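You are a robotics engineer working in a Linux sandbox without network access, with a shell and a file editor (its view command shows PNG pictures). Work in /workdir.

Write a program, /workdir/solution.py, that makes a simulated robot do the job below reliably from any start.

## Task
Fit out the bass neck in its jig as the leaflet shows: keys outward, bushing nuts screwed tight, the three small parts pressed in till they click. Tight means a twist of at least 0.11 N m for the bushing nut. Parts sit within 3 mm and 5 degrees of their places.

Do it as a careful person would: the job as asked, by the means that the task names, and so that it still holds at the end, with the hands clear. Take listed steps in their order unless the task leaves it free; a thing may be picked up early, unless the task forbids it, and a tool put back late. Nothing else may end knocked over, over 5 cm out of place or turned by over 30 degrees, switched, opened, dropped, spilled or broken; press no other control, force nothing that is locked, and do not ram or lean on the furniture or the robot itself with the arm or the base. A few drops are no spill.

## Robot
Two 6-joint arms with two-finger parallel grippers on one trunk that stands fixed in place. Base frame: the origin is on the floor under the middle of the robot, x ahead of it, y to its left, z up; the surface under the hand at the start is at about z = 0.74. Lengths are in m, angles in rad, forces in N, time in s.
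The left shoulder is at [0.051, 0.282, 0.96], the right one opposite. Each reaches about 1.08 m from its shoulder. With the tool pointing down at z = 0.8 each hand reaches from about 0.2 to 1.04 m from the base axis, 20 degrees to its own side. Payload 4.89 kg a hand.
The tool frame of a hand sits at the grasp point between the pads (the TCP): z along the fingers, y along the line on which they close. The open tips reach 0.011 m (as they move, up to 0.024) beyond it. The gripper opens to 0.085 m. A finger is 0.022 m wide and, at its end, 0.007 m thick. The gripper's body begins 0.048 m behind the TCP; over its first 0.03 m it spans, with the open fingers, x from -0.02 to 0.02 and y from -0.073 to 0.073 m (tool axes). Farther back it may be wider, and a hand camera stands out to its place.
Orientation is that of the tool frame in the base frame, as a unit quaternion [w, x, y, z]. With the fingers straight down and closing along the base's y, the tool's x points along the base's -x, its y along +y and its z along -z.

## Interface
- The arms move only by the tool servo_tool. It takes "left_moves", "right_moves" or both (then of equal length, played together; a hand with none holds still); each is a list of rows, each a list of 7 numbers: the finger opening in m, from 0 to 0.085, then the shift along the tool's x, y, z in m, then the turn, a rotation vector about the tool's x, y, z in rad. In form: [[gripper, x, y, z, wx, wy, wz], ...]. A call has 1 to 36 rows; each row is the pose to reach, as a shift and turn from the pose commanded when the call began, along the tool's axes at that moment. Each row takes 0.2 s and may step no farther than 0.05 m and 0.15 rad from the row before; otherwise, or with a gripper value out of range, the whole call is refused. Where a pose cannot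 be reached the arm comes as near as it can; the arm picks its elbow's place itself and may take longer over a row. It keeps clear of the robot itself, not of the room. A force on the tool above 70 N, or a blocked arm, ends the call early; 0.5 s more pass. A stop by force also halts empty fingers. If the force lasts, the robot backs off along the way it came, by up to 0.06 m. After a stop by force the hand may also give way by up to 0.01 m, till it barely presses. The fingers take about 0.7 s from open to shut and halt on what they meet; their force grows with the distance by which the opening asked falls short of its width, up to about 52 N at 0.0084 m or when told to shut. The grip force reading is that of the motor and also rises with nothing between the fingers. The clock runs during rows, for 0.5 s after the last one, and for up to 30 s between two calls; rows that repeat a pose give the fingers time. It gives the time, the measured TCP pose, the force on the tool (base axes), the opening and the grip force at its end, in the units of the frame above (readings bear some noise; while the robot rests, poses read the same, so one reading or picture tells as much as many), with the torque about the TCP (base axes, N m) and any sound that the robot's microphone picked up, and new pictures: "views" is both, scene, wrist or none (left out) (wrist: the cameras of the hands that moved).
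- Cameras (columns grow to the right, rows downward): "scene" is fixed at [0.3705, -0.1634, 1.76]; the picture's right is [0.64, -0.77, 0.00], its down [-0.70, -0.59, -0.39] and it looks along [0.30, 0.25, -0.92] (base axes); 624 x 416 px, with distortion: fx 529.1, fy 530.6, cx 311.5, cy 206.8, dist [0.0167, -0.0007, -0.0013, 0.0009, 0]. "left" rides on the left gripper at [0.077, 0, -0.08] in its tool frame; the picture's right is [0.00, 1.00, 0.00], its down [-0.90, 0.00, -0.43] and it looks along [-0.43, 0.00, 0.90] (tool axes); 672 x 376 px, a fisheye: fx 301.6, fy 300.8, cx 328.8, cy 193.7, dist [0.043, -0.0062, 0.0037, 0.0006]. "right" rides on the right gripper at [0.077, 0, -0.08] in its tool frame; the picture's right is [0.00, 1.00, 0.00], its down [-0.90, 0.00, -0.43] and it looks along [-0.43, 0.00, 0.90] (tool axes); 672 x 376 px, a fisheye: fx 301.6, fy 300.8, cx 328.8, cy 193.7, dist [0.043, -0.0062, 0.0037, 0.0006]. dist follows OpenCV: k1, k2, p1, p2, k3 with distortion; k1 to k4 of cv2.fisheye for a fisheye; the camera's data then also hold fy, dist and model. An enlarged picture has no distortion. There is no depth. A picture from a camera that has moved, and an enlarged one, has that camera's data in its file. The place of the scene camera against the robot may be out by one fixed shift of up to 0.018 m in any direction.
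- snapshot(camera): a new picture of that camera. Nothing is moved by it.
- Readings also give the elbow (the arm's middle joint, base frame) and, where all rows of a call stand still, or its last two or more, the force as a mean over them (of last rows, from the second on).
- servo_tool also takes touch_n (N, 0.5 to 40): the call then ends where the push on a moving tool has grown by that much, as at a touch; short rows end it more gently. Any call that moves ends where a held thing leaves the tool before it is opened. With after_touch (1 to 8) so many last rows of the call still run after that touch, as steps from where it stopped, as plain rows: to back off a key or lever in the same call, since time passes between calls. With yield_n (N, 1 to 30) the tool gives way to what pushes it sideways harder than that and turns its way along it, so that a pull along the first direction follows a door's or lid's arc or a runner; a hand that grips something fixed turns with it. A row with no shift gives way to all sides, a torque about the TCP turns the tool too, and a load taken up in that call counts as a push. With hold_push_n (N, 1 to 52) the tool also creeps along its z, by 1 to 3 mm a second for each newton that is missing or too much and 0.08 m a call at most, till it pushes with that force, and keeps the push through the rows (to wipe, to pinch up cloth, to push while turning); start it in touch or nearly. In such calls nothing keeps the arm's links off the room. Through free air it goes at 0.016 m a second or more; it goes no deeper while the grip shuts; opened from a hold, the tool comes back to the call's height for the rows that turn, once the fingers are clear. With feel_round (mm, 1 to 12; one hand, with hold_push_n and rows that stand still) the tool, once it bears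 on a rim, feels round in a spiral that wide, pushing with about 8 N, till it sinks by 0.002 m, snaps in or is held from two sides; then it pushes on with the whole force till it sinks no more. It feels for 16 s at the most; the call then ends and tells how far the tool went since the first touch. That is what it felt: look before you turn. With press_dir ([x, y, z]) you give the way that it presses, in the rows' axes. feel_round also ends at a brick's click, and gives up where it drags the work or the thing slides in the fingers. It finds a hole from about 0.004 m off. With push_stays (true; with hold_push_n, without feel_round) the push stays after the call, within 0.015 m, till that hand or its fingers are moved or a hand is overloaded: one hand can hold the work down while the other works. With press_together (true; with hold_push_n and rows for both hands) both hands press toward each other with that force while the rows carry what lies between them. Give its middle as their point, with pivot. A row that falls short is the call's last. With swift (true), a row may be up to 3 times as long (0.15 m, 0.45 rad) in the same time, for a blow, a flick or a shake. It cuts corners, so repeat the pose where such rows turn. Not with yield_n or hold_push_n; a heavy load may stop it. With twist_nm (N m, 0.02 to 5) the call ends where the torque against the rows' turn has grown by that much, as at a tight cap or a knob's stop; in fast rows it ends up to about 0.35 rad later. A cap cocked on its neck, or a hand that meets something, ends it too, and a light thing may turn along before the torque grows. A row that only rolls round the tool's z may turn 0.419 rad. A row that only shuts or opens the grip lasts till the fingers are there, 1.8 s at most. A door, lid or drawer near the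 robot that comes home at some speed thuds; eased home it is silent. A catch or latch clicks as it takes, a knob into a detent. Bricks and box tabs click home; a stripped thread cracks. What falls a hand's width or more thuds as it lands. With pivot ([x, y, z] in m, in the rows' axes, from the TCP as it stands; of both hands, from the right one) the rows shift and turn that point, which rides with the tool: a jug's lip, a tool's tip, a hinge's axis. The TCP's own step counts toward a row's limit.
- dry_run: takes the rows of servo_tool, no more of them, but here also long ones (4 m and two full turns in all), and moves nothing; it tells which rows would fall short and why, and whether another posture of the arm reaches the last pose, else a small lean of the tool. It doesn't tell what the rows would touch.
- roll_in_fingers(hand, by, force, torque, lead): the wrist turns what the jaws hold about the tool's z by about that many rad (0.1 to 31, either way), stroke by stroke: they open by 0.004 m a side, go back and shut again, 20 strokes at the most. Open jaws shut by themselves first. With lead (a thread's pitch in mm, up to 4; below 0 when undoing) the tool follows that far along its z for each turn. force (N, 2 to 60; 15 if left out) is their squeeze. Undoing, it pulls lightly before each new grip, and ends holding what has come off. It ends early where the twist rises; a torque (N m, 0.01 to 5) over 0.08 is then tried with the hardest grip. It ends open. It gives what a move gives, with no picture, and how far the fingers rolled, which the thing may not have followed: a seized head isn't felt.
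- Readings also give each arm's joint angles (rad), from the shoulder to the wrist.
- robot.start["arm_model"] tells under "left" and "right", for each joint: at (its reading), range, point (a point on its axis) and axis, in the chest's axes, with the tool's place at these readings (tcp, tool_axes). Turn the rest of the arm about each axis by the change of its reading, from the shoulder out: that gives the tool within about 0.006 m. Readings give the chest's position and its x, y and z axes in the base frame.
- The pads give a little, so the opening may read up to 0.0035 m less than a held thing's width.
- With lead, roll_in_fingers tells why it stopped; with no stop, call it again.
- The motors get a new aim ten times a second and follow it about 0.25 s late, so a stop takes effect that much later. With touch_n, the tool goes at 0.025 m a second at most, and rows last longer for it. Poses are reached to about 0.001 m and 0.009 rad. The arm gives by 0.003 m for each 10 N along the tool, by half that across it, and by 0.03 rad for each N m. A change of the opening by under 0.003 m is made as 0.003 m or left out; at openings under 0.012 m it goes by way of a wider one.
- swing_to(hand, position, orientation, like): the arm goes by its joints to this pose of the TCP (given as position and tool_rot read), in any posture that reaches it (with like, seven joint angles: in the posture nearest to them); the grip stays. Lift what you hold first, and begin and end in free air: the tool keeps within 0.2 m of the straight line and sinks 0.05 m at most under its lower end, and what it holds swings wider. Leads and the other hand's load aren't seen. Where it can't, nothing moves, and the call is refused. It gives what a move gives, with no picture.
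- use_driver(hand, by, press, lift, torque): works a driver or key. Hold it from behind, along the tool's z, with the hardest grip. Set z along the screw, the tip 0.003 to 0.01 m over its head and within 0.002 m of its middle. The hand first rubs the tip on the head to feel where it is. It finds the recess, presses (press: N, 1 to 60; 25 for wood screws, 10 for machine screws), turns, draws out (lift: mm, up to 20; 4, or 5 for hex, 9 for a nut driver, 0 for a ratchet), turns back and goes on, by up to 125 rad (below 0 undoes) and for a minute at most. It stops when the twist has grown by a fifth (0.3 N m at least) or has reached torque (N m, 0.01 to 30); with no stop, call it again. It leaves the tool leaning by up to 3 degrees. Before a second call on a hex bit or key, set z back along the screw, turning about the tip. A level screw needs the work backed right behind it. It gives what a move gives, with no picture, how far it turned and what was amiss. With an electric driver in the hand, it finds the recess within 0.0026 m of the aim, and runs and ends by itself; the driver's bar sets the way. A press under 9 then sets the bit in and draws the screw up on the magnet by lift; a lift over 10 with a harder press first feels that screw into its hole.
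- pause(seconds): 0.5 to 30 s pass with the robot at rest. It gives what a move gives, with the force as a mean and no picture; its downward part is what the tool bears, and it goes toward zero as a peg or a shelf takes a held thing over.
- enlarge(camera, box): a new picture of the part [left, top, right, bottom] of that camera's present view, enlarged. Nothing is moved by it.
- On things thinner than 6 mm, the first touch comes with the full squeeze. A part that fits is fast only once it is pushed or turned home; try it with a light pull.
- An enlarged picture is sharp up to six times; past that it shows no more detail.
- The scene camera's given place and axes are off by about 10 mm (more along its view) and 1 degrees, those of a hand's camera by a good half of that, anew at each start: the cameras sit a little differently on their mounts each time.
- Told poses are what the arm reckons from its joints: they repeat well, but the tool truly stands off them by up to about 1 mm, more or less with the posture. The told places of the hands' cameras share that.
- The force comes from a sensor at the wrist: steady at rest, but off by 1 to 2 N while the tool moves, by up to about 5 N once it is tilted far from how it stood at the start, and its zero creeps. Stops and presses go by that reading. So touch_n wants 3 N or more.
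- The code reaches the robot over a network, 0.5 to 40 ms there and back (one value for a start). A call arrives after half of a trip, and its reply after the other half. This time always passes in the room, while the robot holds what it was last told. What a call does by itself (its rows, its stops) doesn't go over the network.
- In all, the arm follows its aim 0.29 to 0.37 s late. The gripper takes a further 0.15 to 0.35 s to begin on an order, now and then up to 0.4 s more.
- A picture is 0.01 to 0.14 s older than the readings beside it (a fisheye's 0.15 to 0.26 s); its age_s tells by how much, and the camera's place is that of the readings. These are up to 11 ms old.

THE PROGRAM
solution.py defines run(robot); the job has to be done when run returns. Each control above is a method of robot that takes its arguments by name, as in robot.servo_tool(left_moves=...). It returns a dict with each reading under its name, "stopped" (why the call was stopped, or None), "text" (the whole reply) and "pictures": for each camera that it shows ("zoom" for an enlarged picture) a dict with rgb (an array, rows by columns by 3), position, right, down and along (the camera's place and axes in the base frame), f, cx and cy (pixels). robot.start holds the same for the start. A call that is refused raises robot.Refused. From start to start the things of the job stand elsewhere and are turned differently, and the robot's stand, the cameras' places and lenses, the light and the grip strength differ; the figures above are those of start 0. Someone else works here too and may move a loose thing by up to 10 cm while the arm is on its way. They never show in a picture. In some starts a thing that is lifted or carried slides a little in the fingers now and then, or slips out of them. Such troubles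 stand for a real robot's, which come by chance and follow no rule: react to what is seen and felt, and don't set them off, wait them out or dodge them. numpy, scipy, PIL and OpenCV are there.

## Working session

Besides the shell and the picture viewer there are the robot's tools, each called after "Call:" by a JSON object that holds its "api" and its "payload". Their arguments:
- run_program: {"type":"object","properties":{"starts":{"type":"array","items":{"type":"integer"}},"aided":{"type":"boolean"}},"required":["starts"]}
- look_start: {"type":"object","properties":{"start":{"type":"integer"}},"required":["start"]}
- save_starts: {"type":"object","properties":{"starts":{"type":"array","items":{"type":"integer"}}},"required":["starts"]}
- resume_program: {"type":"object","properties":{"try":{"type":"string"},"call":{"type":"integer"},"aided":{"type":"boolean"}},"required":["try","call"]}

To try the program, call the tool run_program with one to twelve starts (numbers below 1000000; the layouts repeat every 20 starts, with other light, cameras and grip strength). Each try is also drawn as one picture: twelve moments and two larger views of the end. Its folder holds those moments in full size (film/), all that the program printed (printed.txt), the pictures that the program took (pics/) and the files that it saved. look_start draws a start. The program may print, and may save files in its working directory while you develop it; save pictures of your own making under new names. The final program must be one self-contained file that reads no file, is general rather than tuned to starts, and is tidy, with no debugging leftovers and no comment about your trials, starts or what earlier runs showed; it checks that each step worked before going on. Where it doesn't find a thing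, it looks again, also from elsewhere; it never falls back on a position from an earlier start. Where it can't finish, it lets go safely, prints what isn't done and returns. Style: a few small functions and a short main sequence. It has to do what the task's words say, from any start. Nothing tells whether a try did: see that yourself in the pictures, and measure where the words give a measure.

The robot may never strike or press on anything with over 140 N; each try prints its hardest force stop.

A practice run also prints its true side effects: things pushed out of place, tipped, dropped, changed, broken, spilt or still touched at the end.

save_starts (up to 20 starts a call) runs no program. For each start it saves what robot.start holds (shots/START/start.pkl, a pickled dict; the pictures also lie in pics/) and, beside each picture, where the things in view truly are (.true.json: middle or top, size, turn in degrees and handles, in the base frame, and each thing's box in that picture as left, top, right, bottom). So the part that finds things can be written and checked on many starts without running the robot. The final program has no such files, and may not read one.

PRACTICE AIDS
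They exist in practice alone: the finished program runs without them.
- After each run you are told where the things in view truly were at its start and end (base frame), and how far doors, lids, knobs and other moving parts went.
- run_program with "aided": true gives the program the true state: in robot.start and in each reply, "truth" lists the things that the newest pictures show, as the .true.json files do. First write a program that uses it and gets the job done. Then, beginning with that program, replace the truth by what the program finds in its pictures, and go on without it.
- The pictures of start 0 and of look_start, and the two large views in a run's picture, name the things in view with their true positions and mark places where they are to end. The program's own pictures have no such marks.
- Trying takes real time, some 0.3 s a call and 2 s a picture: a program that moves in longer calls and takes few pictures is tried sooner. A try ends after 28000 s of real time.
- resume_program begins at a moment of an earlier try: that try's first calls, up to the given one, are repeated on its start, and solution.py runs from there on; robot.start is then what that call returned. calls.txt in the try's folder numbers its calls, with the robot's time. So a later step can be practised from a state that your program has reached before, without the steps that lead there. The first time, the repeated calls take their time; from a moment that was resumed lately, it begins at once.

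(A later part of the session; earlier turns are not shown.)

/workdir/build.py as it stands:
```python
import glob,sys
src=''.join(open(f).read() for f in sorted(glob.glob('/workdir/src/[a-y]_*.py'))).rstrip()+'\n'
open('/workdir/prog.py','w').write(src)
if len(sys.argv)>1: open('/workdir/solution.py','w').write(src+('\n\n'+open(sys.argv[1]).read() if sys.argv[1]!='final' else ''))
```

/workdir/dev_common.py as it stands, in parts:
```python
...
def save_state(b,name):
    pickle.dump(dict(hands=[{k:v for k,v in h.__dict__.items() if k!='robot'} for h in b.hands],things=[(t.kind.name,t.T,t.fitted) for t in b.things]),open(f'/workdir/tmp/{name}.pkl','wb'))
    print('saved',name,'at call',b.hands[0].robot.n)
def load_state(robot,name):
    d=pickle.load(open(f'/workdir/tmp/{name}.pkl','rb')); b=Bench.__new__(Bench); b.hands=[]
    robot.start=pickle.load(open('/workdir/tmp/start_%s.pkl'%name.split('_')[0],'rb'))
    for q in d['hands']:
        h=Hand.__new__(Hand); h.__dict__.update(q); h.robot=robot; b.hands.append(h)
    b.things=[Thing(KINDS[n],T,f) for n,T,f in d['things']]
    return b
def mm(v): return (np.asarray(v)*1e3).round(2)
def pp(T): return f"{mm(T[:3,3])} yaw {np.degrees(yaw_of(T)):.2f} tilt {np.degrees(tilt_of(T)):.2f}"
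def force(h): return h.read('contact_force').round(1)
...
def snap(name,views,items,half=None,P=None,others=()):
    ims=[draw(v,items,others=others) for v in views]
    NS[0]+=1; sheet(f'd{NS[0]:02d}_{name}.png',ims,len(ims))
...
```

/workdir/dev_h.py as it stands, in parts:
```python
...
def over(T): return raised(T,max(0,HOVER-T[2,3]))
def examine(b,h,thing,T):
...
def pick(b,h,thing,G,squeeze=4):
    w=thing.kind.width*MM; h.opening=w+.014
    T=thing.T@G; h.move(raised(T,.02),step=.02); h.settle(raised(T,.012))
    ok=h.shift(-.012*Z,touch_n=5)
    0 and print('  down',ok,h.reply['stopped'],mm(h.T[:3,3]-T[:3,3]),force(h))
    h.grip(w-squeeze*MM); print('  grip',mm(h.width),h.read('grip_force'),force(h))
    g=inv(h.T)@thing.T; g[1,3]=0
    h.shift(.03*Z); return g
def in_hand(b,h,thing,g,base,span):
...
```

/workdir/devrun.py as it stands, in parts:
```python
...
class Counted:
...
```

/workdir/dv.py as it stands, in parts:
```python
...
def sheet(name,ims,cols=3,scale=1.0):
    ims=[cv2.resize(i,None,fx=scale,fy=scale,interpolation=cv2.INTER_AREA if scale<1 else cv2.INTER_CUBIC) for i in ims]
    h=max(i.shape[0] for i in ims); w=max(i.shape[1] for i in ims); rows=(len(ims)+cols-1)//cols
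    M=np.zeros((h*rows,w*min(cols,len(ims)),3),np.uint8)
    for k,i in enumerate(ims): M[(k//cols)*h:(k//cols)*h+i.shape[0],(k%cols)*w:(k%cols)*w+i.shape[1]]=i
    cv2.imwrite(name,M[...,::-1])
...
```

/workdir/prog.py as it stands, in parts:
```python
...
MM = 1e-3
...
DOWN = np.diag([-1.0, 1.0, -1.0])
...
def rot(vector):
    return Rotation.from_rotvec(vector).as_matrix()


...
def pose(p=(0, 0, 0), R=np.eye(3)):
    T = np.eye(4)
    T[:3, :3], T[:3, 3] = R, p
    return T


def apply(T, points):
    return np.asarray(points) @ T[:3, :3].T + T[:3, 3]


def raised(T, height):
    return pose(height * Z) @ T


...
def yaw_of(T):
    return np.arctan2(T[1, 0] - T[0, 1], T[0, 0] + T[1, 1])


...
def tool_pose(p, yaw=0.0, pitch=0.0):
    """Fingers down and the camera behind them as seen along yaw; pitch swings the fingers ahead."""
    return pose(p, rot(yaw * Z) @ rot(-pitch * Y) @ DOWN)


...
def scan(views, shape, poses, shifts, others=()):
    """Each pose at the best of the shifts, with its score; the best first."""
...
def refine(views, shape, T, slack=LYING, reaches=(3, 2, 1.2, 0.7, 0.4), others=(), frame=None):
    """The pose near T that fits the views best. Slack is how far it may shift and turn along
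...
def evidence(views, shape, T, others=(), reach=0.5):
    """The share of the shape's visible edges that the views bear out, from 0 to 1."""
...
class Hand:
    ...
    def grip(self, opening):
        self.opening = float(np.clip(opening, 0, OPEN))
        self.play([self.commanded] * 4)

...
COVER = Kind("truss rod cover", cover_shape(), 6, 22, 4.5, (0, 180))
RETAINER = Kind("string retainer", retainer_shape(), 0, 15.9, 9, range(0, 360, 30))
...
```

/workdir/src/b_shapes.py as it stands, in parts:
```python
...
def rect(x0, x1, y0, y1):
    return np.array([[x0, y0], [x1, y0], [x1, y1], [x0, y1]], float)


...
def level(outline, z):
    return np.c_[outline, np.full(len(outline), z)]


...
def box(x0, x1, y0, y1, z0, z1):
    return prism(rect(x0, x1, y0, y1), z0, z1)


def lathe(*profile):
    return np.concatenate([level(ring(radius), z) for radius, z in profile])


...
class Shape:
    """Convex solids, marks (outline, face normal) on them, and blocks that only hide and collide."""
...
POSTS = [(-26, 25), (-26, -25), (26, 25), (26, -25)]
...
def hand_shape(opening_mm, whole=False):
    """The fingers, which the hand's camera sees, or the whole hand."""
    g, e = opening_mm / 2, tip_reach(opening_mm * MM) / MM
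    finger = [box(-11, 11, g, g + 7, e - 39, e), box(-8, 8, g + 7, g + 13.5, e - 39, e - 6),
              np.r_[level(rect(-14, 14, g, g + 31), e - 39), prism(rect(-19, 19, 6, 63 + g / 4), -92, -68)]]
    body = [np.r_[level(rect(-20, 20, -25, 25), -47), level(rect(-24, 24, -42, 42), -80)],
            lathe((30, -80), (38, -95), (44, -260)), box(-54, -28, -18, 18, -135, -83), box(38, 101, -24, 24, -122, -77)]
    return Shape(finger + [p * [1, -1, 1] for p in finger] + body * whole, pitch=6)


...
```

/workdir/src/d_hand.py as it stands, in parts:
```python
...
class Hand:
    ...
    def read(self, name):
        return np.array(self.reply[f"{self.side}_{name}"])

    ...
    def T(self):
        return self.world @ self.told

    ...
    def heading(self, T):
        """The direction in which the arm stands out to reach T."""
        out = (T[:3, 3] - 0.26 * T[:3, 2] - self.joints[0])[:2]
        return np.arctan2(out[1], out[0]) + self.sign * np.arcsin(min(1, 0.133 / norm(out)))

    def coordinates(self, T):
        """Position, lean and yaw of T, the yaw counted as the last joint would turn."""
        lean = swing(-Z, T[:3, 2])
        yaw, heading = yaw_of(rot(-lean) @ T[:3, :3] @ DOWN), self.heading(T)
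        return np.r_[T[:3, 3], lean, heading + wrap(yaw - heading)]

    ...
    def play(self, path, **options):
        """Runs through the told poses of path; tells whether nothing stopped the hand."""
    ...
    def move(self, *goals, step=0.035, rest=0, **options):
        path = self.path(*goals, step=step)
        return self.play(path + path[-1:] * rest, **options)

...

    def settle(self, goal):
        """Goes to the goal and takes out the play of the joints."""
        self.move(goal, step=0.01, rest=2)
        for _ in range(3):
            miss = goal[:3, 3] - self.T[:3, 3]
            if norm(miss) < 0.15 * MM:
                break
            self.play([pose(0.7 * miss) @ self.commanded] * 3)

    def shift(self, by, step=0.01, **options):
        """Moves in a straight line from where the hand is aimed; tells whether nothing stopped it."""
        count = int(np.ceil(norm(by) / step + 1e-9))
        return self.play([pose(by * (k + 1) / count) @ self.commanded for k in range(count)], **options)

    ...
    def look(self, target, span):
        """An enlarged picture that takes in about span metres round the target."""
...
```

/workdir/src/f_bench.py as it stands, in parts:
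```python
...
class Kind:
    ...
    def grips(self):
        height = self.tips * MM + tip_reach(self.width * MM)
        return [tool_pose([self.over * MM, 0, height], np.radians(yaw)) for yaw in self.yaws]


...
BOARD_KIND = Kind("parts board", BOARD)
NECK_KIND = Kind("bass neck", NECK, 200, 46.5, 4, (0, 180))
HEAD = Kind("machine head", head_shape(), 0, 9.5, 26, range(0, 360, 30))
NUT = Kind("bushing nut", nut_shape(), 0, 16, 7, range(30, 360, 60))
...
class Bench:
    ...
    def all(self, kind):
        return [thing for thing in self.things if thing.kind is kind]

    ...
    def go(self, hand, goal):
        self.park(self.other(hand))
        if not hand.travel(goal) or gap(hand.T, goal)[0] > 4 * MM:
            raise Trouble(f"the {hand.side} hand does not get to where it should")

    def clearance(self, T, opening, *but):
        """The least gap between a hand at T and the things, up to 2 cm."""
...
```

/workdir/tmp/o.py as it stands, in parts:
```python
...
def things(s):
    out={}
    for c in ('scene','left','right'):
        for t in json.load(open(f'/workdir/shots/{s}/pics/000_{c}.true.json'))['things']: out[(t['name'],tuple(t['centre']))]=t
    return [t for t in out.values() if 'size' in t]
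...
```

View /workdir/tmp/m.png

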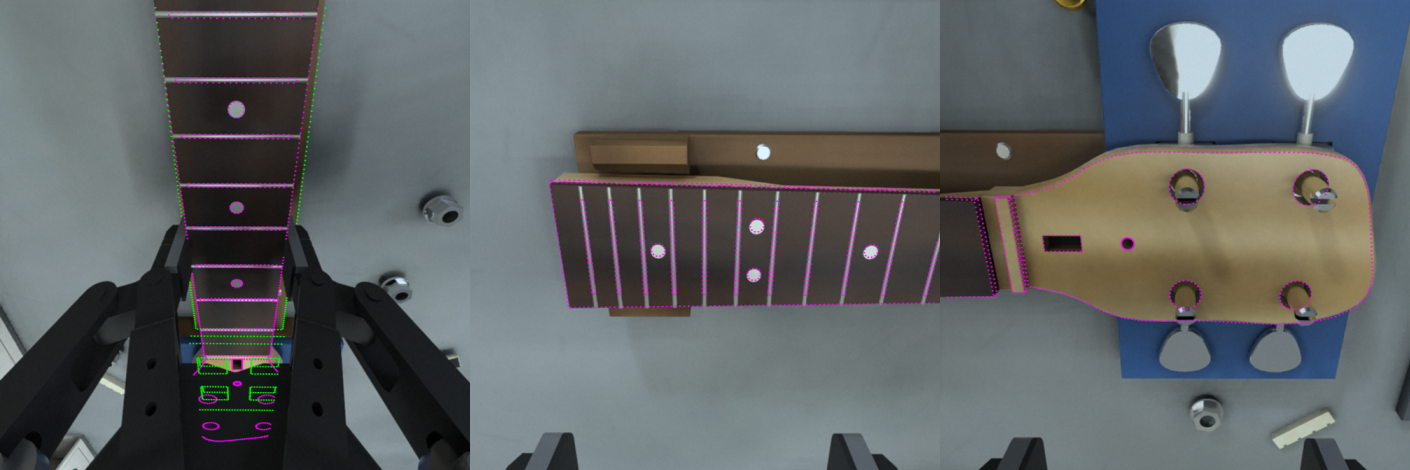

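```bash
cd /workdir && python3 - <<'EOF'
s=open('src/b_shapes.py').read()
s=s.replace('''    body = [np.r_[level(rect(-20, 20, -25, 25), -47), level(rect(-24, 24, -42, 42), -80)],
            lathe((30, -80), (38, -95), (44, -260)), box(-54, -28, -18, 18, -135, -83), box(38, 101, -24, 24, -122, -77)]
    return Shape(finger + [p * [1, -1, 1] for p in finger] + body * whole, pitch=6)''','''    palm = np.r_[level(rect(-20, 20, -25, 25), -47), level(rect(-24, 24, -42, 42), -80)]
    body = [lathe((30, -80), (38, -95), (44, -260)), box(-54, -28, -18, 18, -135, -83), box(38, 101, -24, 24, -122, -77)]
    return Shape([palm, *finger] + [p * [1, -1, 1] for p in finger] + body * whole, pitch=6)''')
open('src/b_shapes.py','w').write(s)
s=open('src/f_bench.py').read()
s=s.replace('NECK, 200, 46.5, 4,','NECK, 225, 47.4, 5,')
open('src/f_bench.py','w').write(s)
s=open('src/d_hand.py').read()
a=s.index("    def settle(self"); b=s.index("    def shift(self")
s=s[:a]+'''    def settle(self, goal, within=0.3 * MM):
        """Goes to the goal; the joints stick and slip, so it takes a few nudges to stand right over it."""
        self.move(goal, step=0.01, rest=2)
        for _ in range(8):
            miss = (goal[:3, 3] - self.T[:3, 3]) * [1, 1, 0]
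            if norm(miss) < within:
                break
            self.play([pose(0.6 * miss) @ self.commanded] * 2)

'''+s[b:]
open('src/d_hand.py','w').write(s)
EOF
cat > dev_f.py <<'EOF'
exec(open('/workdir/dev_h.py').read())
def extra(r): return [l for l in r['text'].split('\n') if not l.startswith(('left_','right_','chest','time_s'))]
def run(robot):
    robot=Counted(robot); b=load_state(robot,'s0_neck'); L,R=b.hands; jig=b.things[0]; neck=b.all(NECK_KIND)[0]
    neck.T=jig.T@pose([0,.0007,.032]); nuts=b.all(NUT)
    for k,(thing,(x,y)) in enumerate(zip(nuts[:2],POSTS)):
        h=L; seat=pose([x*MM,y*MM,9.7*MM])
        examine(b,h,thing,tool_pose(thing.T[:3,3],h.heading(thing.T@tool_pose((0,0,0)))))
        G=min(NUT.grips(),key=lambda G:-50*min(b.clearance(thing.T@G,.03,thing),.008)+.05*abs(h.coordinates(thing.T@G)[6]))
        b.go(h,over(thing.T@G)); g=pick(b,h,thing,G)
        P=(neck.T@seat)[:3,3]; seat=inv(neck.T)@tool_pose(P+G[2,3]*Z,-.5)@inv(G)
        b.go(h,raised(neck.T@seat@inv(g),.036))
        g,B=in_hand(b,h,thing,g,neck,.1)
        goal=B@seat@inv(g); h.settle(raised(goal,.032)); print('  hover',mm(h.T[:3,3]-goal[:3,3]),force(h))
        ok=h.shift(-.034*Z,step=.004,touch_n=4); print('  on',ok,mm(h.T[:3,3]-goal[:3,3]),force(h)); g,B=in_hand(b,h,thing,g,neck,.1)
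        save_state(b,f's0_nut{k}')
        for n in range(5):
            t=h.reply['time_s']; h.reply=robot.roll_in_fingers(hand=h.side,by=6.28 if k==0 else 31,lead=1.0,torque=.16); h.commanded=h.told
            print('  roll',round(h.reply['time_s']-t),mm(h.T[:3,3]-goal[:3,3]),round(yaw_of(h.T@inv(goal)),2),force(h),h.width,extra(h.reply))
            if n==0: print({k:v for k,v in h.reply.items() if not k.startswith(('left_','right_','chest','text'))})
            v=h.look(P,.08); U=refine([v],NUT.shape,scan([v],NUT.shape,[B@seat@pose(R=rot(a*Z)) for a in np.arange(0,1.05,.1)],np.arange(-.002,.012,.0005)[:,None]*Z)[0][1],np.array([.0003,.0003,.003,.01,.01,.3]),(1,.6,.4))
            print('   nut',pp(inv(B@seat)@U),round(evidence([v],NUT.shape,U),2)); snap('roll',[v],[(NUT.shape,U)])
            if 'twist' in h.reply['text'].split('chest axes')[-1] and 'no stop' not in h.reply['text']: break
        h.opening=.03; h.shift(.05*Z); thing.T=B@seat
    save_state(b,'s0_nuts2')
EOF
python3 build.py dev_f.py
```

```text
(no output)
```

Call:
{"api": "resume_program", "payload": {"try": "014_start0", "call": 211, "aided": true}}

```text
start 0: the program ran to its end; ended at 852 s after 68 calls; force stops 0; side effects: none; picture: runs/015_start0/film.png
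truly, at the start (base frame, m): bass neck middle [0.852, -0.143, 0.752], turned -92.0 degrees; machine head middle [0.557, 0.3, 0.766], turned 11.0 degrees; machine head middle [0.527, 0.037, 0.766], turned 172.0 degrees; machine head middle [0.733, -0.308, 0.766], turned 85.0 degrees; machine head middle [0.612, -0.299, 0.766], turned 46.0 degrees; bushing nut middle [0.58, 0.039, 0.748], turned -167.0 degrees; bushing nut middle [0.645, 0.37, 0.748], turned -40.0 degrees; bushing nut middle [0.844, 0.142, 0.748], turned -134.0 degrees; bushing nut middle [0.571, -0.04, 0.748], turned -160.0 degrees; string nut middle [0.861, 0.208, 0.743], turned -142.0 degrees; truss rod cover middle [0.498, 0.157, 0.744], turned -152.0 degrees; string retainer middle [0.617, 0.079, 0.749], turned -111.0 degrees; parts board middle [0.755, 0.321, 0.749], turned -90.0 degrees
truly, at the end (base frame, m): bass neck middle [0.713, -0.038, 0.785], turned -90.0 degrees; machine head middle [0.76, 0.177, 0.784], turned -92.0 degrees; machine head middle [0.664, 0.179, 0.785], turned 88.0 degrees; machine head middle [0.761, 0.126, 0.785], turned -90.0 degrees; machine head middle [0.665, 0.126, 0.785], turned 90.0 degrees; bushing nut middle [0.737, 0.178, 0.79], turned -177.0 degrees; bushing nut middle [0.687, 0.178, 0.789], turned -61.0 degrees; bushing nut middle [0.844, 0.142, 0.748], turned -134.0 degrees; bushing nut middle [0.571, -0.04, 0.748], turned -160.0 degrees; string nut middle [0.861, 0.208, 0.743], turned -142.0 degrees; truss rod cover middle [0.498, 0.157, 0.744], turned -152.0 degrees; string retainer middle [0.617, 0.079, 0.749], turned -111.0 degrees; parts board middle [0.755, 0.321, 0.749], turned -90.0 degrees; clothes brush middle [0.465, -0.675, 0.818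], turned -82.0 degrees; folded orange t-shirt middle [0.507, -0.677, 0.792], turned -90.0 degrees; sticker roll middle [0.555, -0.69, 0.814], turned -90.0 degrees
ot_top_z': [0.772, 0.797]}, {'name': 'machine head', 'centre': [0.76, 0.177, 0.784], 'size': [0.03, 0.072, 0.053], 'yaw': -92.0, 'tilt': 0, 'foot_top_z': [0.758, 0.811]}, {'name': 'machine head', 'centre': [0.664, 0.179, 0.785], 'size': [0.03, 0.072, 0.053], 'yaw': 87.0, 'tilt': 0, 'foot_top_z': [0.758, 0.811]}, {'name': 'machine head', 'centre': [0.761, 0.126, 0.785], 'size': [0.03, 0.072, 0.053], 'yaw': -90.0, 'tilt': 0, 'foot_top_z': [0.758, 0.811]}, {'name': 'machine head', 'centre': [0.665, 0.126, 0.785], 'size': [0.03, 0.072, 0.053], 'yaw': 90.0, 'tilt': 0, 'foot_top_z': [0.758, 0.811]}, {'name': 'bushing nut', 'centre': [0.737, 0.178, 0.79], 'size': [0.022, 0.022, 0.016], 'yaw': -177.0, 'tilt': 0, 'foot_top_z': [0.782, 0.797]}, {'name': 'bushing nut', 'centre': [0.687, 0.178, 0.792], 'size': [0.022, 0.022, 0.016], 'yaw': -8.0, 'tilt': 0, 'foot_top_z': [0.784, 0.8]}, {'name': 'bushing nut', 'centre': [0.844, 0.142, 0.748], 'size': [0.022, 0.022, 0.016], 'yaw': -134.0, 'tilt': 0, 'foot_top_z': [0.74, 0.755]}, {'name': 'bushing nut', 'centre': [0.571, -0.04, 0.748], 'size': [0.022, 0.022, 0.016], 'yaw': -160.0, 'tilt': 0, 'foot_top_z': [0.74, 0.755]}, {'name': 'string nut', 'centre': [0.861, 0.208, 0.743], 'size': [0.006, 0.043, 0.011], 'yaw': -142.0, 'tilt': 90, 'foot_top_z': [0.74, 0.746]}, {'name': 'truss rod cover', 'centre': [0.498, 0.157, 0.744], 'size': [0.034, 0.022, 0.008], 'yaw': -152.0, 'tilt': 0, 'foot_top_z': [0.74, 0.748]}, {'name': 'string retainer', 'centre': [0.617, 0.079, 0.749], 'size': [0.016, 0.016, 0.019], 'yaw': -111.0, 'tilt': 0, 'foot_top_z': [0.74, 0.759]}, {'name': 'parts board',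 'centre': [0.755, 0.321, 0.749], 'size': [0.104, 0.184, 0.019], 'yaw': -90.0, 'tilt': 0, 'foot_top_z': [0.74, 0.759]}, {'name': 'bass neck leaflet', 'centre': [1.017, 0.029, 0.879], 'size': [0.42, 0.17, 0.277], 'yaw': -94.0, 'tilt': 0, 'foot_top_z': [0.74, 1.017]}, {'name': 'bass body', 'centre': [0.736, 0.577, 0.767], 'size': [0.352, 0.264, 0.054], 'yaw': -90.0, 'tilt': 0, 'foot_top_z': [0.74, 0.794]}], 'pictures': {}}
   nut [0.72 0.21 2.7 ] yaw 50.77 tilt 0.17 0.78
  roll 65 [-0.35 -0.58  3.27] -2.26 [-0.8  0.1 -0.3] 0.025 ['fingers rolled: 15.708', 'strokes: 6']
   nut [0.56 0.3  0.56] yaw 51.02 tilt 0.42 0.8
  roll 36 [-1.15  0.02  3.06] 1.02 [-0.5 -0.1 -0.2] 0.0254 ['fingers rolled: 3.927', 'strokes: 4', 'stopped: the twist at the wrist rose to the torque asked for']
   nut [ 0.28 -0.36 -1.08] yaw 48.82 tilt 0.29 0.55
saved s0_nuts2 at call 68
```

```bash
cd /workdir && head -c 2500 runs/015_start0/printed.txt
```

```text
  grip 16.0 18.7 [ 0.1 -0.2  2.2]
  in hand 2 [0.7  0.7  0.68 0.7 ] d [-0.33  0.08  0.36] [-0.41 -9.53  1.44] base d [0.5  0.13 0.03] e 0.56
  hover [ 0.39  0.02 31.89] [-0.7 -0.1  0. ]
  on False [-0.41  0.02  4.99] [-1.   0.   1.6]
  in hand 3 [0.65 0.65 0.65 0.61] d [-0.63  0.17  0.14] [ -0.34 -15.34   2.26] base d [0.49 0.   0.02] e 0.38
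saved s0_nut0 at call 27
  roll 30 [-1.41  0.13  4.  ] 0.0 [-0.5 -0.2  0.1] 0.025 ['fingers rolled: 6.283', 'strokes: 4']
{'stopped': None, 'time_s': 522.6, 'fingers rolled': 6.283, 'strokes': 4, 'truth': [{'name': 'bass neck', 'centre': [0.713, -0.038, 0.785], 'size': [0.504, 0.081, 0.025], 'yaw': -90.0, 'tilt': 0, 'foot_top_z': [0.772, 0.797]}, {'name': 'machine head', 'centre': [0.76, 0.177, 0.784], 'size': [0.03, 0.072, 0.053], 'yaw': -92.0, 'tilt': 0, 'foot_top_z': [0.758, 0.811]}, {'name': 'machine head', 'centre': [0.665, 0.178, 0.785], 'size': [0.03, 0.072, 0.053], 'yaw': 90.0, 'tilt': 0, 'foot_top_z': [0.758, 0.811]}, {'name': 'machine head', 'centre': [0.761, 0.126, 0.785], 'size': [0.03, 0.072, 0.053], 'yaw': -90.0, 'tilt': 0, 'foot_top_z': [0.758, 0.811]}, {'name': 'machine head', 'centre': [0.665, 0.126, 0.785], 'size': [0.03, 0.072, 0.053], 'yaw': 90.0, 'tilt': 0, 'foot_top_z': [0.758, 0.811]}, {'name': 'bushing nut', 'centre': [0.737, 0.178, 0.794], 'size': [0.022, 0.022, 0.016], 'yaw': -178.0, 'tilt': 0, 'foot_top_z': [0.786, 0.801]}, {'name': 'bushing nut', 'centre': [0.645, 0.37, 0.748], 'size': [0.022, 0.022, 0.016], 'yaw': -40.0, 'tilt': 0, 'foot_top_z': [0.74, 0.755]}, {'name': 'bushing nut', 'centre': [0.844, 0.142, 0.748], 'size': [0.022, 0.022, 0.016], 'yaw': -134.0, 'tilt': 0, 'foot_top_z': [0.74, 0.755]}, {'name': 'bushing nut', 'centre': [0.571, -0.04, 0.748], 'size': [0.022, 0.022, 0.016], 'yaw': -160.0, 'tilt': 0, 'foot_top_z': [0.74, 0.755]}, {'name': 'string nut', 'centre': [0.861, 0.208, 0.743], 'size': [0.006, 0.043, 0.011], 'yaw': -142.0, 'tilt': 90, 'foot_top_z': [0.74, 0.746]}, {'name': 'truss rod cover', 'centre': [0.498, 0.157, 0.744], 'size': [0.034, 0.022, 0.008], 'yaw': -152.0, 'tilt': 0, 'foot_top_z': [0.74, 0.748]}, {'name': 'string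 retainer', 'centre': [0.617, 0.079, 0.749], 'size': [0.016, 0.016, 0.019], 'yaw': -111.0, 'tilt': 0, 'foot_top_z': [0.74, 0.759]}, {'name': 'parts board', 'centre': [0.755, 0.321, 0.749], 'size': [0.104, 0.184, 0.019], 'yaw': -90.0, 'tilt': 0, 'foot_top_z': [0.74, 0.759]}, {'name': 'bass neck leaflet', 'centre': [1.017, 0.029, 0.879], 'size': [0.42
```

```bash
cd /workdir && grep -v "^{" runs/015_start0/printed.txt | cut -c1-220; ls -l --time-style=full-iso runs/015_start0/v0*.png | awk '{print $7}' | cut -c1-8 | tr '\n' ' '; python3 -c "
from dv import *
import glob
f=sorted(glob.glob('runs/015_start0/d*.png')); print([x[17:] for x in f])
sheet('tmp/m.png',[cv2.imread(f[i])[...,::-1][110:560,110:560] for i in (1,2,3,7,10,len(f)-1)],3,.9)"
```

```text
  grip 16.0 18.7 [ 0.1 -0.2  2.2]
  in hand 2 [0.7  0.7  0.68 0.7 ] d [-0.33  0.08  0.36] [-0.41 -9.53  1.44] base d [0.5  0.13 0.03] e 0.56
  hover [ 0.39  0.02 31.89] [-0.7 -0.1  0. ]
  on False [-0.41  0.02  4.99] [-1.   0.   1.6]
  in hand 3 [0.65 0.65 0.65 0.61] d [-0.63  0.17  0.14] [ -0.34 -15.34   2.26] base d [0.49 0.   0.02] e 0.38
saved s0_nut0 at call 27
  roll 30 [-1.41  0.13  4.  ] 0.0 [-0.5 -0.2  0.1] 0.025 ['fingers rolled: 6.283', 'strokes: 4']
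   nut [-0.6  -0.14  4.1 ] yaw 1.57 tilt 0.85 0.75
  roll 30 [-2.11  0.12  3.21] 0.01 [-0.6 -0.1  0.1] 0.025 ['fingers rolled: 6.283', 'strokes: 4']
   nut [-0.58 -0.12  2.79] yaw 1.88 tilt 0.50 0.73
  roll 29 [-1.   -0.18  2.3 ] 0.02 [-0.4  0.1 -0.1] 0.0254 ['fingers rolled: 6.283', 'strokes: 4']
   nut [-0.7   0.02  1.89] yaw 1.62 tilt 0.62 0.74
  roll 30 [-0.5  -0.27  2.4 ] 0.02 [-0.6  0.   0. ] 0.0254 ['fingers rolled: 6.283', 'strokes: 4']
   nut [-0.86  0.07  0.57] yaw 1.73 tilt 0.18 0.76
  roll 31 [-0.3   0.13  2.5 ] 0.02 [-0.5  0.2  0.1] 0.025 ['fingers rolled: 6.283', 'strokes: 4']
   nut [-0.76  0.21 -0.15] yaw 2.29 tilt 0.29 0.78
  grip 16.0 18.5 [-1.2 -0.1  2.5]
  in hand 11 [0.72 0.73 0.74 0.73] d [0.23 0.19 0.4 ] [ 0.25 -8.65  3.8 ] base d [-0.11  0.16  0.03] e 0.61
  hover [-0.04  0.02 31.28] [-0.6  0.  -0.3]
  on False [-0.14 -0.28  5.78] [-0.8  0.3  0.8]
  in hand 12 [0.61 0.61 0.6  0.6 ] d [-0.86 -0.18  0.31] [  1.86 -45.17   0.57] base d [-0.04 -0.45  0.04] e 0.53
saved s0_nut1 at call 61
  roll 66 [-0.75 -0.08  3.38] -2.27 [-0.9 -0.2  0.1] 0.0254 ['fingers rolled: 17.977', 'strokes: 7']
   nut [0.72 0.21 2.7 ] yaw 50.77 tilt 0.17 0.78
  roll 65 [-0.35 -0.58  3.27] -2.26 [-0.8  0.1 -0.3] 0.025 ['fingers rolled: 15.708', 'strokes: 6']
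   nut [0.56 0.3  0.56] yaw 51.02 tilt 0.42 0.8
  roll 36 [-1.15  0.02  3.06] 1.02 [-0.5 -0.1 -0.2] 0.0254 ['fingers rolled: 3.927', 'strokes: 4', 'stopped: the twist at the wrist rose to the torque asked for']
   nut [ 0.28 -0.36 -1.08] yaw 48.82 tilt 0.29 0.55
saved s0_nuts2 at call 68
22:18:54 22:19:03 22:19:29 22:20:01 22:20:57 22:22:02 22:23:08 22:24:09 22:25:26 22:25:34 22:25:43 22:26:18 22:26:34 22:29:11 22:31:32 22:33:08 ['01_ex.png', '02_hand.png', '03_hand.png', '04_roll.png', '05_roll.png', '06_roll.png', '07_roll.png', '08_roll.png', '09_ex.png', '10_hand.png', '11_hand.png', '12_roll.png', '13_roll.png', '14_roll.png']
```

View /workdir/tmp/m.png

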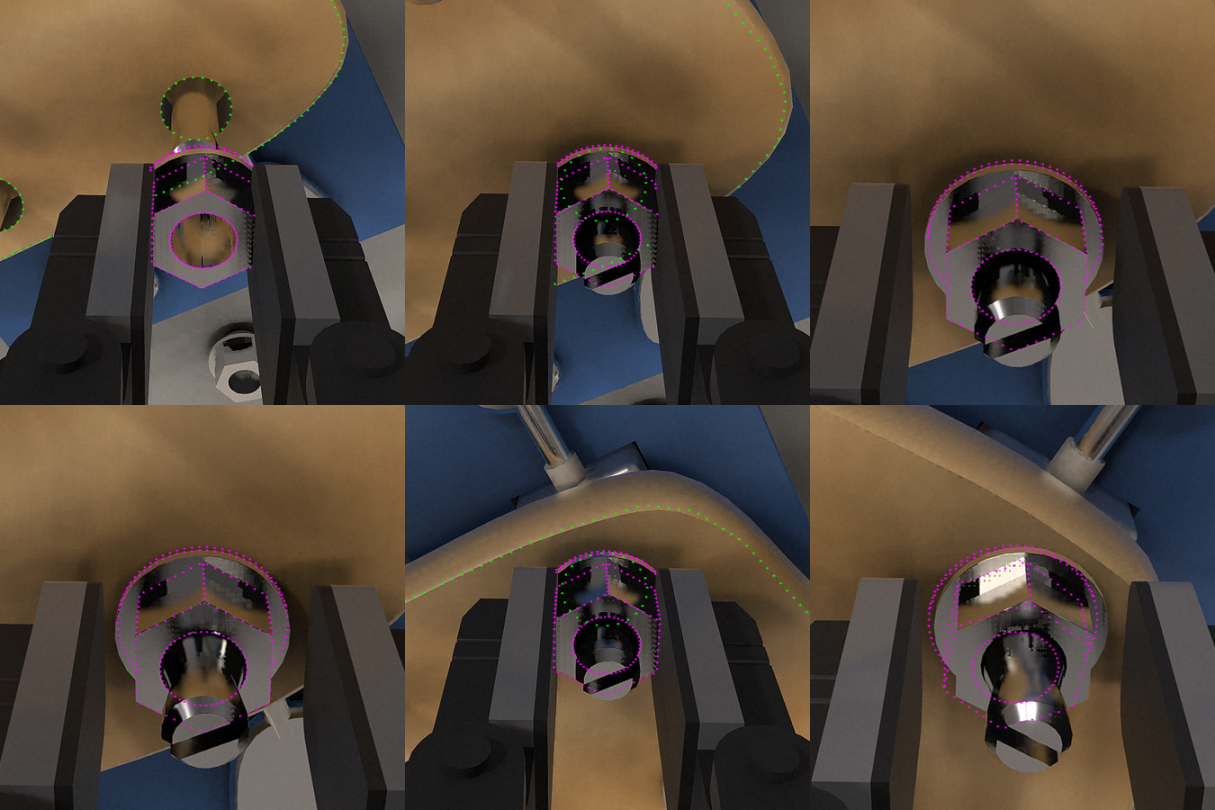

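```bash
cd /workdir && cat >> dev_h.py <<'EOF'
def extra(r): return [l for l in r['text'].split('\n') if not l.startswith(('left_','right_','chest','time_s'))]
EOF
cat > dev_g.py <<'EOF'
exec(open('/workdir/dev_h.py').read())
def run(robot):
    robot=Counted(robot); b=load_state(robot,'s0_neck'); L,R=b.hands; jig=b.things[0]; neck=b.all(NECK_KIND)[0]
    neck.T=jig.T@pose([0,.0007,.032])
    for k,(kind,seat) in enumerate(((COVER,pose([.081,0,.0093])),(RETAINER,pose([.052,0,.007])))):
        h=L; thing=b.all(kind)[0]
        examine(b,h,thing,tool_pose(thing.T[:3,3],h.heading(thing.T@tool_pose((0,0,0)))))
        if kind is RETAINER: thing.T=pose(thing.T[:3,3],jig.T[:3,:3])
        G=min(kind.grips(),key=lambda G:-50*min(b.clearance(thing.T@G,.036,thing),b.clearance(neck.T@seat@G,.036,thing,neck),.008)+.05*abs(h.coordinates(thing.T@G)[6])+.05*abs(h.coordinates(neck.T@seat@G)[6]))
        print(kind.name,'yaw',np.degrees(yaw_of(G@pose(R=DOWN))),b.clearance(thing.T@G,.036,thing))
        b.go(h,over(thing.T@G)); g=pick(b,h,thing,G)
        b.go(h,raised(neck.T@seat@inv(g),.045)); h.move(raised(neck.T@seat@inv(g),.018),step=.02,rest=2)
        g,B=in_hand(b,h,thing,g,neck,.1)
        goal=B@seat@inv(g); h.settle(raised(goal,.010)); print('  hover',mm(h.T[:3,3]-goal[:3,3]),force(h))
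        ok=h.shift(-.012*Z,step=.002,touch_n=4); print('  on',ok,mm(h.T[:3,3]-goal[:3,3]),force(h),extra(h.reply)[:-1]); in_hand(b,h,thing,g,neck,.1)
        h.play([h.commanded]*2,hold_push_n=10,feel_round=3); print('  felt',mm(h.T[:3,3]-goal[:3,3]),force(h),extra(h.reply)); in_hand(b,h,thing,g,neck,.1)
        h.grip(kind.width*MM+.01); h.shift(.025*Z)
        def measure():
            v=h.look((B@seat)[:3,3],.08); sh=kind.shape
            U=refine([v],sh,scan([v],sh,[B@seat],np.arange(-.002,.008,.0005)[:,None]*Z)[0][1],np.array([.0002,.0002,.003,.03,.03,.05]),(1,.6,.4))
            print('   part',pp(inv(B@seat)@U),round(evidence([v],sh,U),2)); snap('part',[v],[(sh,U)])
        measure(); h.grip(0); top=apply(B@seat,[0,0,kind.shape.points[:,2].max()])
        T=pose(top+.024*Z,h.T[:3,:3]); h.settle(raised(T,.01)); print('  touch',h.shift(-.012*Z,step=.002,touch_n=4),mm(h.T[:3,3]-T[:3,3]),extra(h.reply)[:-1])
        for n in (10,20,30,40,48):
            h.play([h.commanded]*6,hold_push_n=n); h.commanded=h.told; print('  push',n,mm(h.T[:3,3]-T[:3,3]),force(h),h.read('mean force'),extra(h.reply),[k for k in h.reply if 'sound' in k or 'heard' in k])
        h.shift(.025*Z); h.grip(.035); measure(); thing.T=B@seat
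    save_state(b,'s0_small')
EOF
python3 build.py dev_g.py
```

```text
(no output)
```

Call:
{"api": "resume_program", "payload": {"try": "014_start0", "call": 211, "aided": true}}

```text
start 0: the program ran to its end; ended at 639 s after 105 calls; force stops 0; side effects: none; picture: runs/016_start0/film.png
truly, at the start (base frame, m): bass neck middle [0.852, -0.143, 0.752], turned -92.0 degrees; machine head middle [0.557, 0.3, 0.766], turned 11.0 degrees; machine head middle [0.527, 0.037, 0.766], turned 172.0 degrees; machine head middle [0.733, -0.308, 0.766], turned 85.0 degrees; machine head middle [0.612, -0.299, 0.766], turned 46.0 degrees; bushing nut middle [0.58, 0.039, 0.748], turned -167.0 degrees; bushing nut middle [0.645, 0.37, 0.748], turned -40.0 degrees; bushing nut middle [0.844, 0.142, 0.748], turned -134.0 degrees; bushing nut middle [0.571, -0.04, 0.748], turned -160.0 degrees; string nut middle [0.861, 0.208, 0.743], turned -142.0 degrees; truss rod cover middle [0.498, 0.157, 0.744], turned -152.0 degrees; string retainer middle [0.617, 0.079, 0.749], turned -111.0 degrees; parts board middle [0.755, 0.321, 0.749], turned -90.0 degrees
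truly, at the end (base frame, m): bass neck middle [0.712, -0.039, 0.785], turned -90.0 degrees; machine head middle [0.76, 0.177, 0.785], turned -90.0 degrees; machine head middle [0.664, 0.177, 0.785], turned 90.0 degrees; machine head middle [0.76, 0.125, 0.785], turned -90.0 degrees; machine head middle [0.664, 0.125, 0.785], turned 90.0 degrees; bushing nut middle [0.58, 0.039, 0.748], turned -167.0 degrees; bushing nut middle [0.645, 0.37, 0.748], turned -40.0 degrees; bushing nut middle [0.844, 0.142, 0.748], turned -134.0 degrees; bushing nut middle [0.571, -0.04, 0.748], turned -160.0 degrees; string nut middle [0.861, 0.208, 0.743], turned -142.0 degrees; truss rod cover middle [0.721, 0.063, 0.792], turned -73.0 degrees; string retainer middle [0.706, 0.087, 0.793], turned -80.0 degrees; parts board middle [0.755, 0.321, 0.749], turned -90.0 degrees; clothes brush middle [0.465, -0.675, 0.818], turned -82.0 degrees; folded orange t-shirt middle [0.507, -0.677, 0.792], turned -90.0 degrees; sticker roll middle [0.555, -0.69, 0.814], turned -90.0 degrees
se [0.01 0.47 6.26] ["left joints allow a turn about the tool's z of: [4.887, -1.047]"]
  push 10 [0.01 0.27 5.96] [-2.8  1.1  8.9] [-2.96  0.88  8.98] ["left joints allow a turn about the tool's z of: [4.887, -1.047]"] []
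  push 20 [0.11 0.07 5.76] [-5.8  2.3 20.4] [-5.52  1.89 18.48] ["left joints allow a turn about the tool's z of: [4.887, -1.047]"] []
  push 30 [-0.09  0.07  5.76] [-6.3  1.3 30.2] [-6.33  1.53 28.42] ["left joints allow a turn about the tool's z of: [4.887, -1.047]"] []
  push 40 [ 0.01 -0.03  5.66] [-8.7  2.4 40.3] [-8.48  2.12 38.49] ["left joints allow a turn about the tool's z of: [4.887, -1.047]"] []
  push 48 [ 0.11 -0.13  5.56] [-11.    3.3  48.4] [-10.73   3.13  46.96] ["left joints allow a turn about the tool's z of: [4.887, -1.047]"] []
   part [-0.03 -0.13  7.46] yaw 0.52 tilt 0.88 0.68
string retainer yaw 119.99999999999999 0.002624965759549708
  grip 16.4 20.1 [-8.8  4.   2.3]
  in hand 9 [0.47 0.61 0.61 0.59] d [ 0.2   0.17 -0.13] [  4.17 -86.56  23.7 ] base d [ 0.08 -0.08  0.03] e 0.64
  hover [0.19 0.29 9.99] [-0.5  0.3 -0.4]
  on False [0.49 0.19 7.39] [-0.4  0.2  0. ] ["left joints allow a turn about the tool's z of: [3.84, -2.269]"]
  in hand 10 [0.66 0.65 0.63 0.67] d [ 0.46 -0.3   0.25] [ 1.1  57.78 11.63] base d [ 0.08 -0.43  0.02] e 0.69
  felt [-4.91 -4.02  4.29] [-2.7  0.8  7.6] ["left joints allow a turn about the tool's z of: [3.84, -2.269]", 'the left tool went since the first touch: [-0.0049, -0.0042, -0.0025]']
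  in hand 11 [0.42 0.37 0.41 0.37] d [-0.19  0.26  0.08] [ -0.69  -5.62 -14.69] base d [ 0.41 -0.34  0.04] e 0.72
   part [ 0.28 -0.21 -0.41] yaw -0.35 tilt 1.48 0.44
  touch False [-0.08  0.17  5.42] ["left joints allow a turn about the tool's z of: [3.84, -2.269]"]
  push 10 [0.52 0.37 5.22] [-0.2  0.9 10.1] [-0.23  0.9   9.25] ["left joints allow a turn about the tool's z of: [3.84, -2.269]"] []
  push 20 [1.82 0.27 5.02] [ 1.5  2.1 19.5] [ 1.06  2.   17.8 ] ["left joints allow a turn about the tool's z of: [3.84, -2.269]"] []
  push 30 [4.82 1.47 3.72] [ 7.   6.8 30. ] [ 5.73  5.91 27.01] ["left joints allow a turn about the tool's z of: [3.84, -2.269]"] []
  push 40 [4.82 1.77 3.52] [ 6.   9.1 38.5] [ 6.3   8.59 37.47] ["left joints allow a turn about the tool's z of: [3.84, -2.269]"] []
  push 48 [4.82 1.57 3.52] [ 4.3  9.3 46.4] [ 4.92  9.12 45.73] ["left joints allow a turn about the tool's z of: [3.84, -2.269]"] []
   part [0.   0.06 5.  ] yaw 0.19 tilt 0.20 0.33
saved s0_small at call 105
```

```bash
cd /workdir && head -c 2800 runs/016_start0/printed.txt
```

```text
truss rod cover yaw 180.0 0.02
  grip 21.8 18.4 [-0.7  0.4 -0.3]
  in hand 2 [0.72 0.72 0.73 0.63] d [-0.47  0.19 -0.13] [-0.53 40.24  7.16] base d [0.26 0.2  0.01] e 0.82
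  hover [-0.27 -0.57 10.98] [-0.5 -0.1 -0.2]
  on False [-0.07 -0.47  6.38] [-0.8 -0.1  0.7] ["left joints allow a turn about the tool's z of: [4.887, -1.047]"]
  in hand 3 [0.72 0.66 0.62 0.66] d [ 0.15  0.21 -0.22] [ -2.25   3.1  -16.36] base d [0.02 0.49 0.03] e 0.84
  felt [-0.49  2.64  1.48] [-3.6 -2.1  7.3] ["left joints allow a turn about the tool's z of: [4.887, -1.047]", 'the left tool went since the first touch: [-0.0003, 0.0032, -0.0048]']
  in hand 4 [0.46 0.62 0.64 0.57] d [-3.13  0.16 -2.23] [   4.37 -218.63  -27.17] base d [-0.61 -0.05 -0.  ] e 0.84
   part [-0.14 -0.2   8.13] yaw 0.72 tilt 2.08 0.71
  touch False [0.01 0.47 6.26] ["left joints allow a turn about the tool's z of: [4.887, -1.047]"]
  push 10 [0.01 0.27 5.96] [-2.8  1.1  8.9] [-2.96  0.88  8.98] ["left joints allow a turn about the tool's z of: [4.887, -1.047]"] []
  push 20 [0.11 0.07 5.76] [-5.8  2.3 20.4] [-5.52  1.89 18.48] ["left joints allow a turn about the tool's z of: [4.887, -1.047]"] []
  push 30 [-0.09  0.07  5.76] [-6.3  1.3 30.2] [-6.33  1.53 28.42] ["left joints allow a turn about the tool's z of: [4.887, -1.047]"] []
  push 40 [ 0.01 -0.03  5.66] [-8.7  2.4 40.3] [-8.48  2.12 38.49] ["left joints allow a turn about the tool's z of: [4.887, -1.047]"] []
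  push 48 [ 0.11 -0.13  5.56] [-11.    3.3  48.4] [-10.73   3.13  46.96] ["left joints allow a turn about the tool's z of: [4.887, -1.047]"] []
   part [-0.03 -0.13  7.46] yaw 0.52 tilt 0.88 0.68
string retainer yaw 119.99999999999999 0.002624965759549708
  grip 16.4 20.1 [-8.8  4.   2.3]
  in hand 9 [0.47 0.61 0.61 0.59] d [ 0.2   0.17 -0.13] [  4.17 -86.56  23.7 ] base d [ 0.08 -0.08  0.03] e 0.64
  hover [0.19 0.29 9.99] [-0.5  0.3 -0.4]
  on False [0.49 0.19 7.39] [-0.4  0.2  0. ] ["left joints allow a turn about the tool's z of: [3.84, -2.269]"]
  in hand 10 [0.66 0.65 0.63 0.67] d [ 0.46 -0.3   0.25] [ 1.1  57.78 11.63] base d [ 0.08 -0.43  0.02] e 0.69
  felt [-4.91 -4.02  4.29] [-2.7  0.8  7.6] ["left joints allow a turn about the tool's z of: [3.84, -2.269]", 'the left tool went since the first touch: [-0.0049, -0.0042, -0.0025]']
  in hand 11 [0.42 0.37 0.41 0.37] d [-0.19  0.26  0.08] [ -0.69  -5.62 -14.69] base d [ 0.41 -0.34  0.04] e 0.72
   part [ 0.28 -0.21 -0.41] yaw -0.35 tilt 1.48 0.44
  touch False [-0.08  0.17  5.42] ["left joints allow a turn about the tool's z of: [3.84, -2.269]"]
  push 10 [0.52 0.37 5.22] [-0.2  0.9 10.1] [-0.23  0.9   9.25] ["left joints allow a turn about the tool's z of: [3.84, -2.269]"] []
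  push 20 [1.82 0.27 5.02] [ 1.5  2.1 19.5] [ 1.06  2.   17.8 ] ["left joints allow a turn about the tool'
```

```bash
cd /workdir && python3 -c "
from dv import *
import glob
f=sorted(glob.glob('runs/016_start0/d*.png')); print([x[17:] for x in f])
sheet('tmp/m.png',[cv2.imread(f[i])[...,::-1][130:530,130:530] for i in (1,2,3,4,5,7,8,9,10,11)],5,.78)"
```

```text
['01_ex.png', '02_hand.png', '03_hand.png', '04_hand.png', '05_part.png', '06_part.png', '07_ex.png', '08_hand.png', '09_hand.png', '10_hand.png', '11_part.png', '12_part.png']
```

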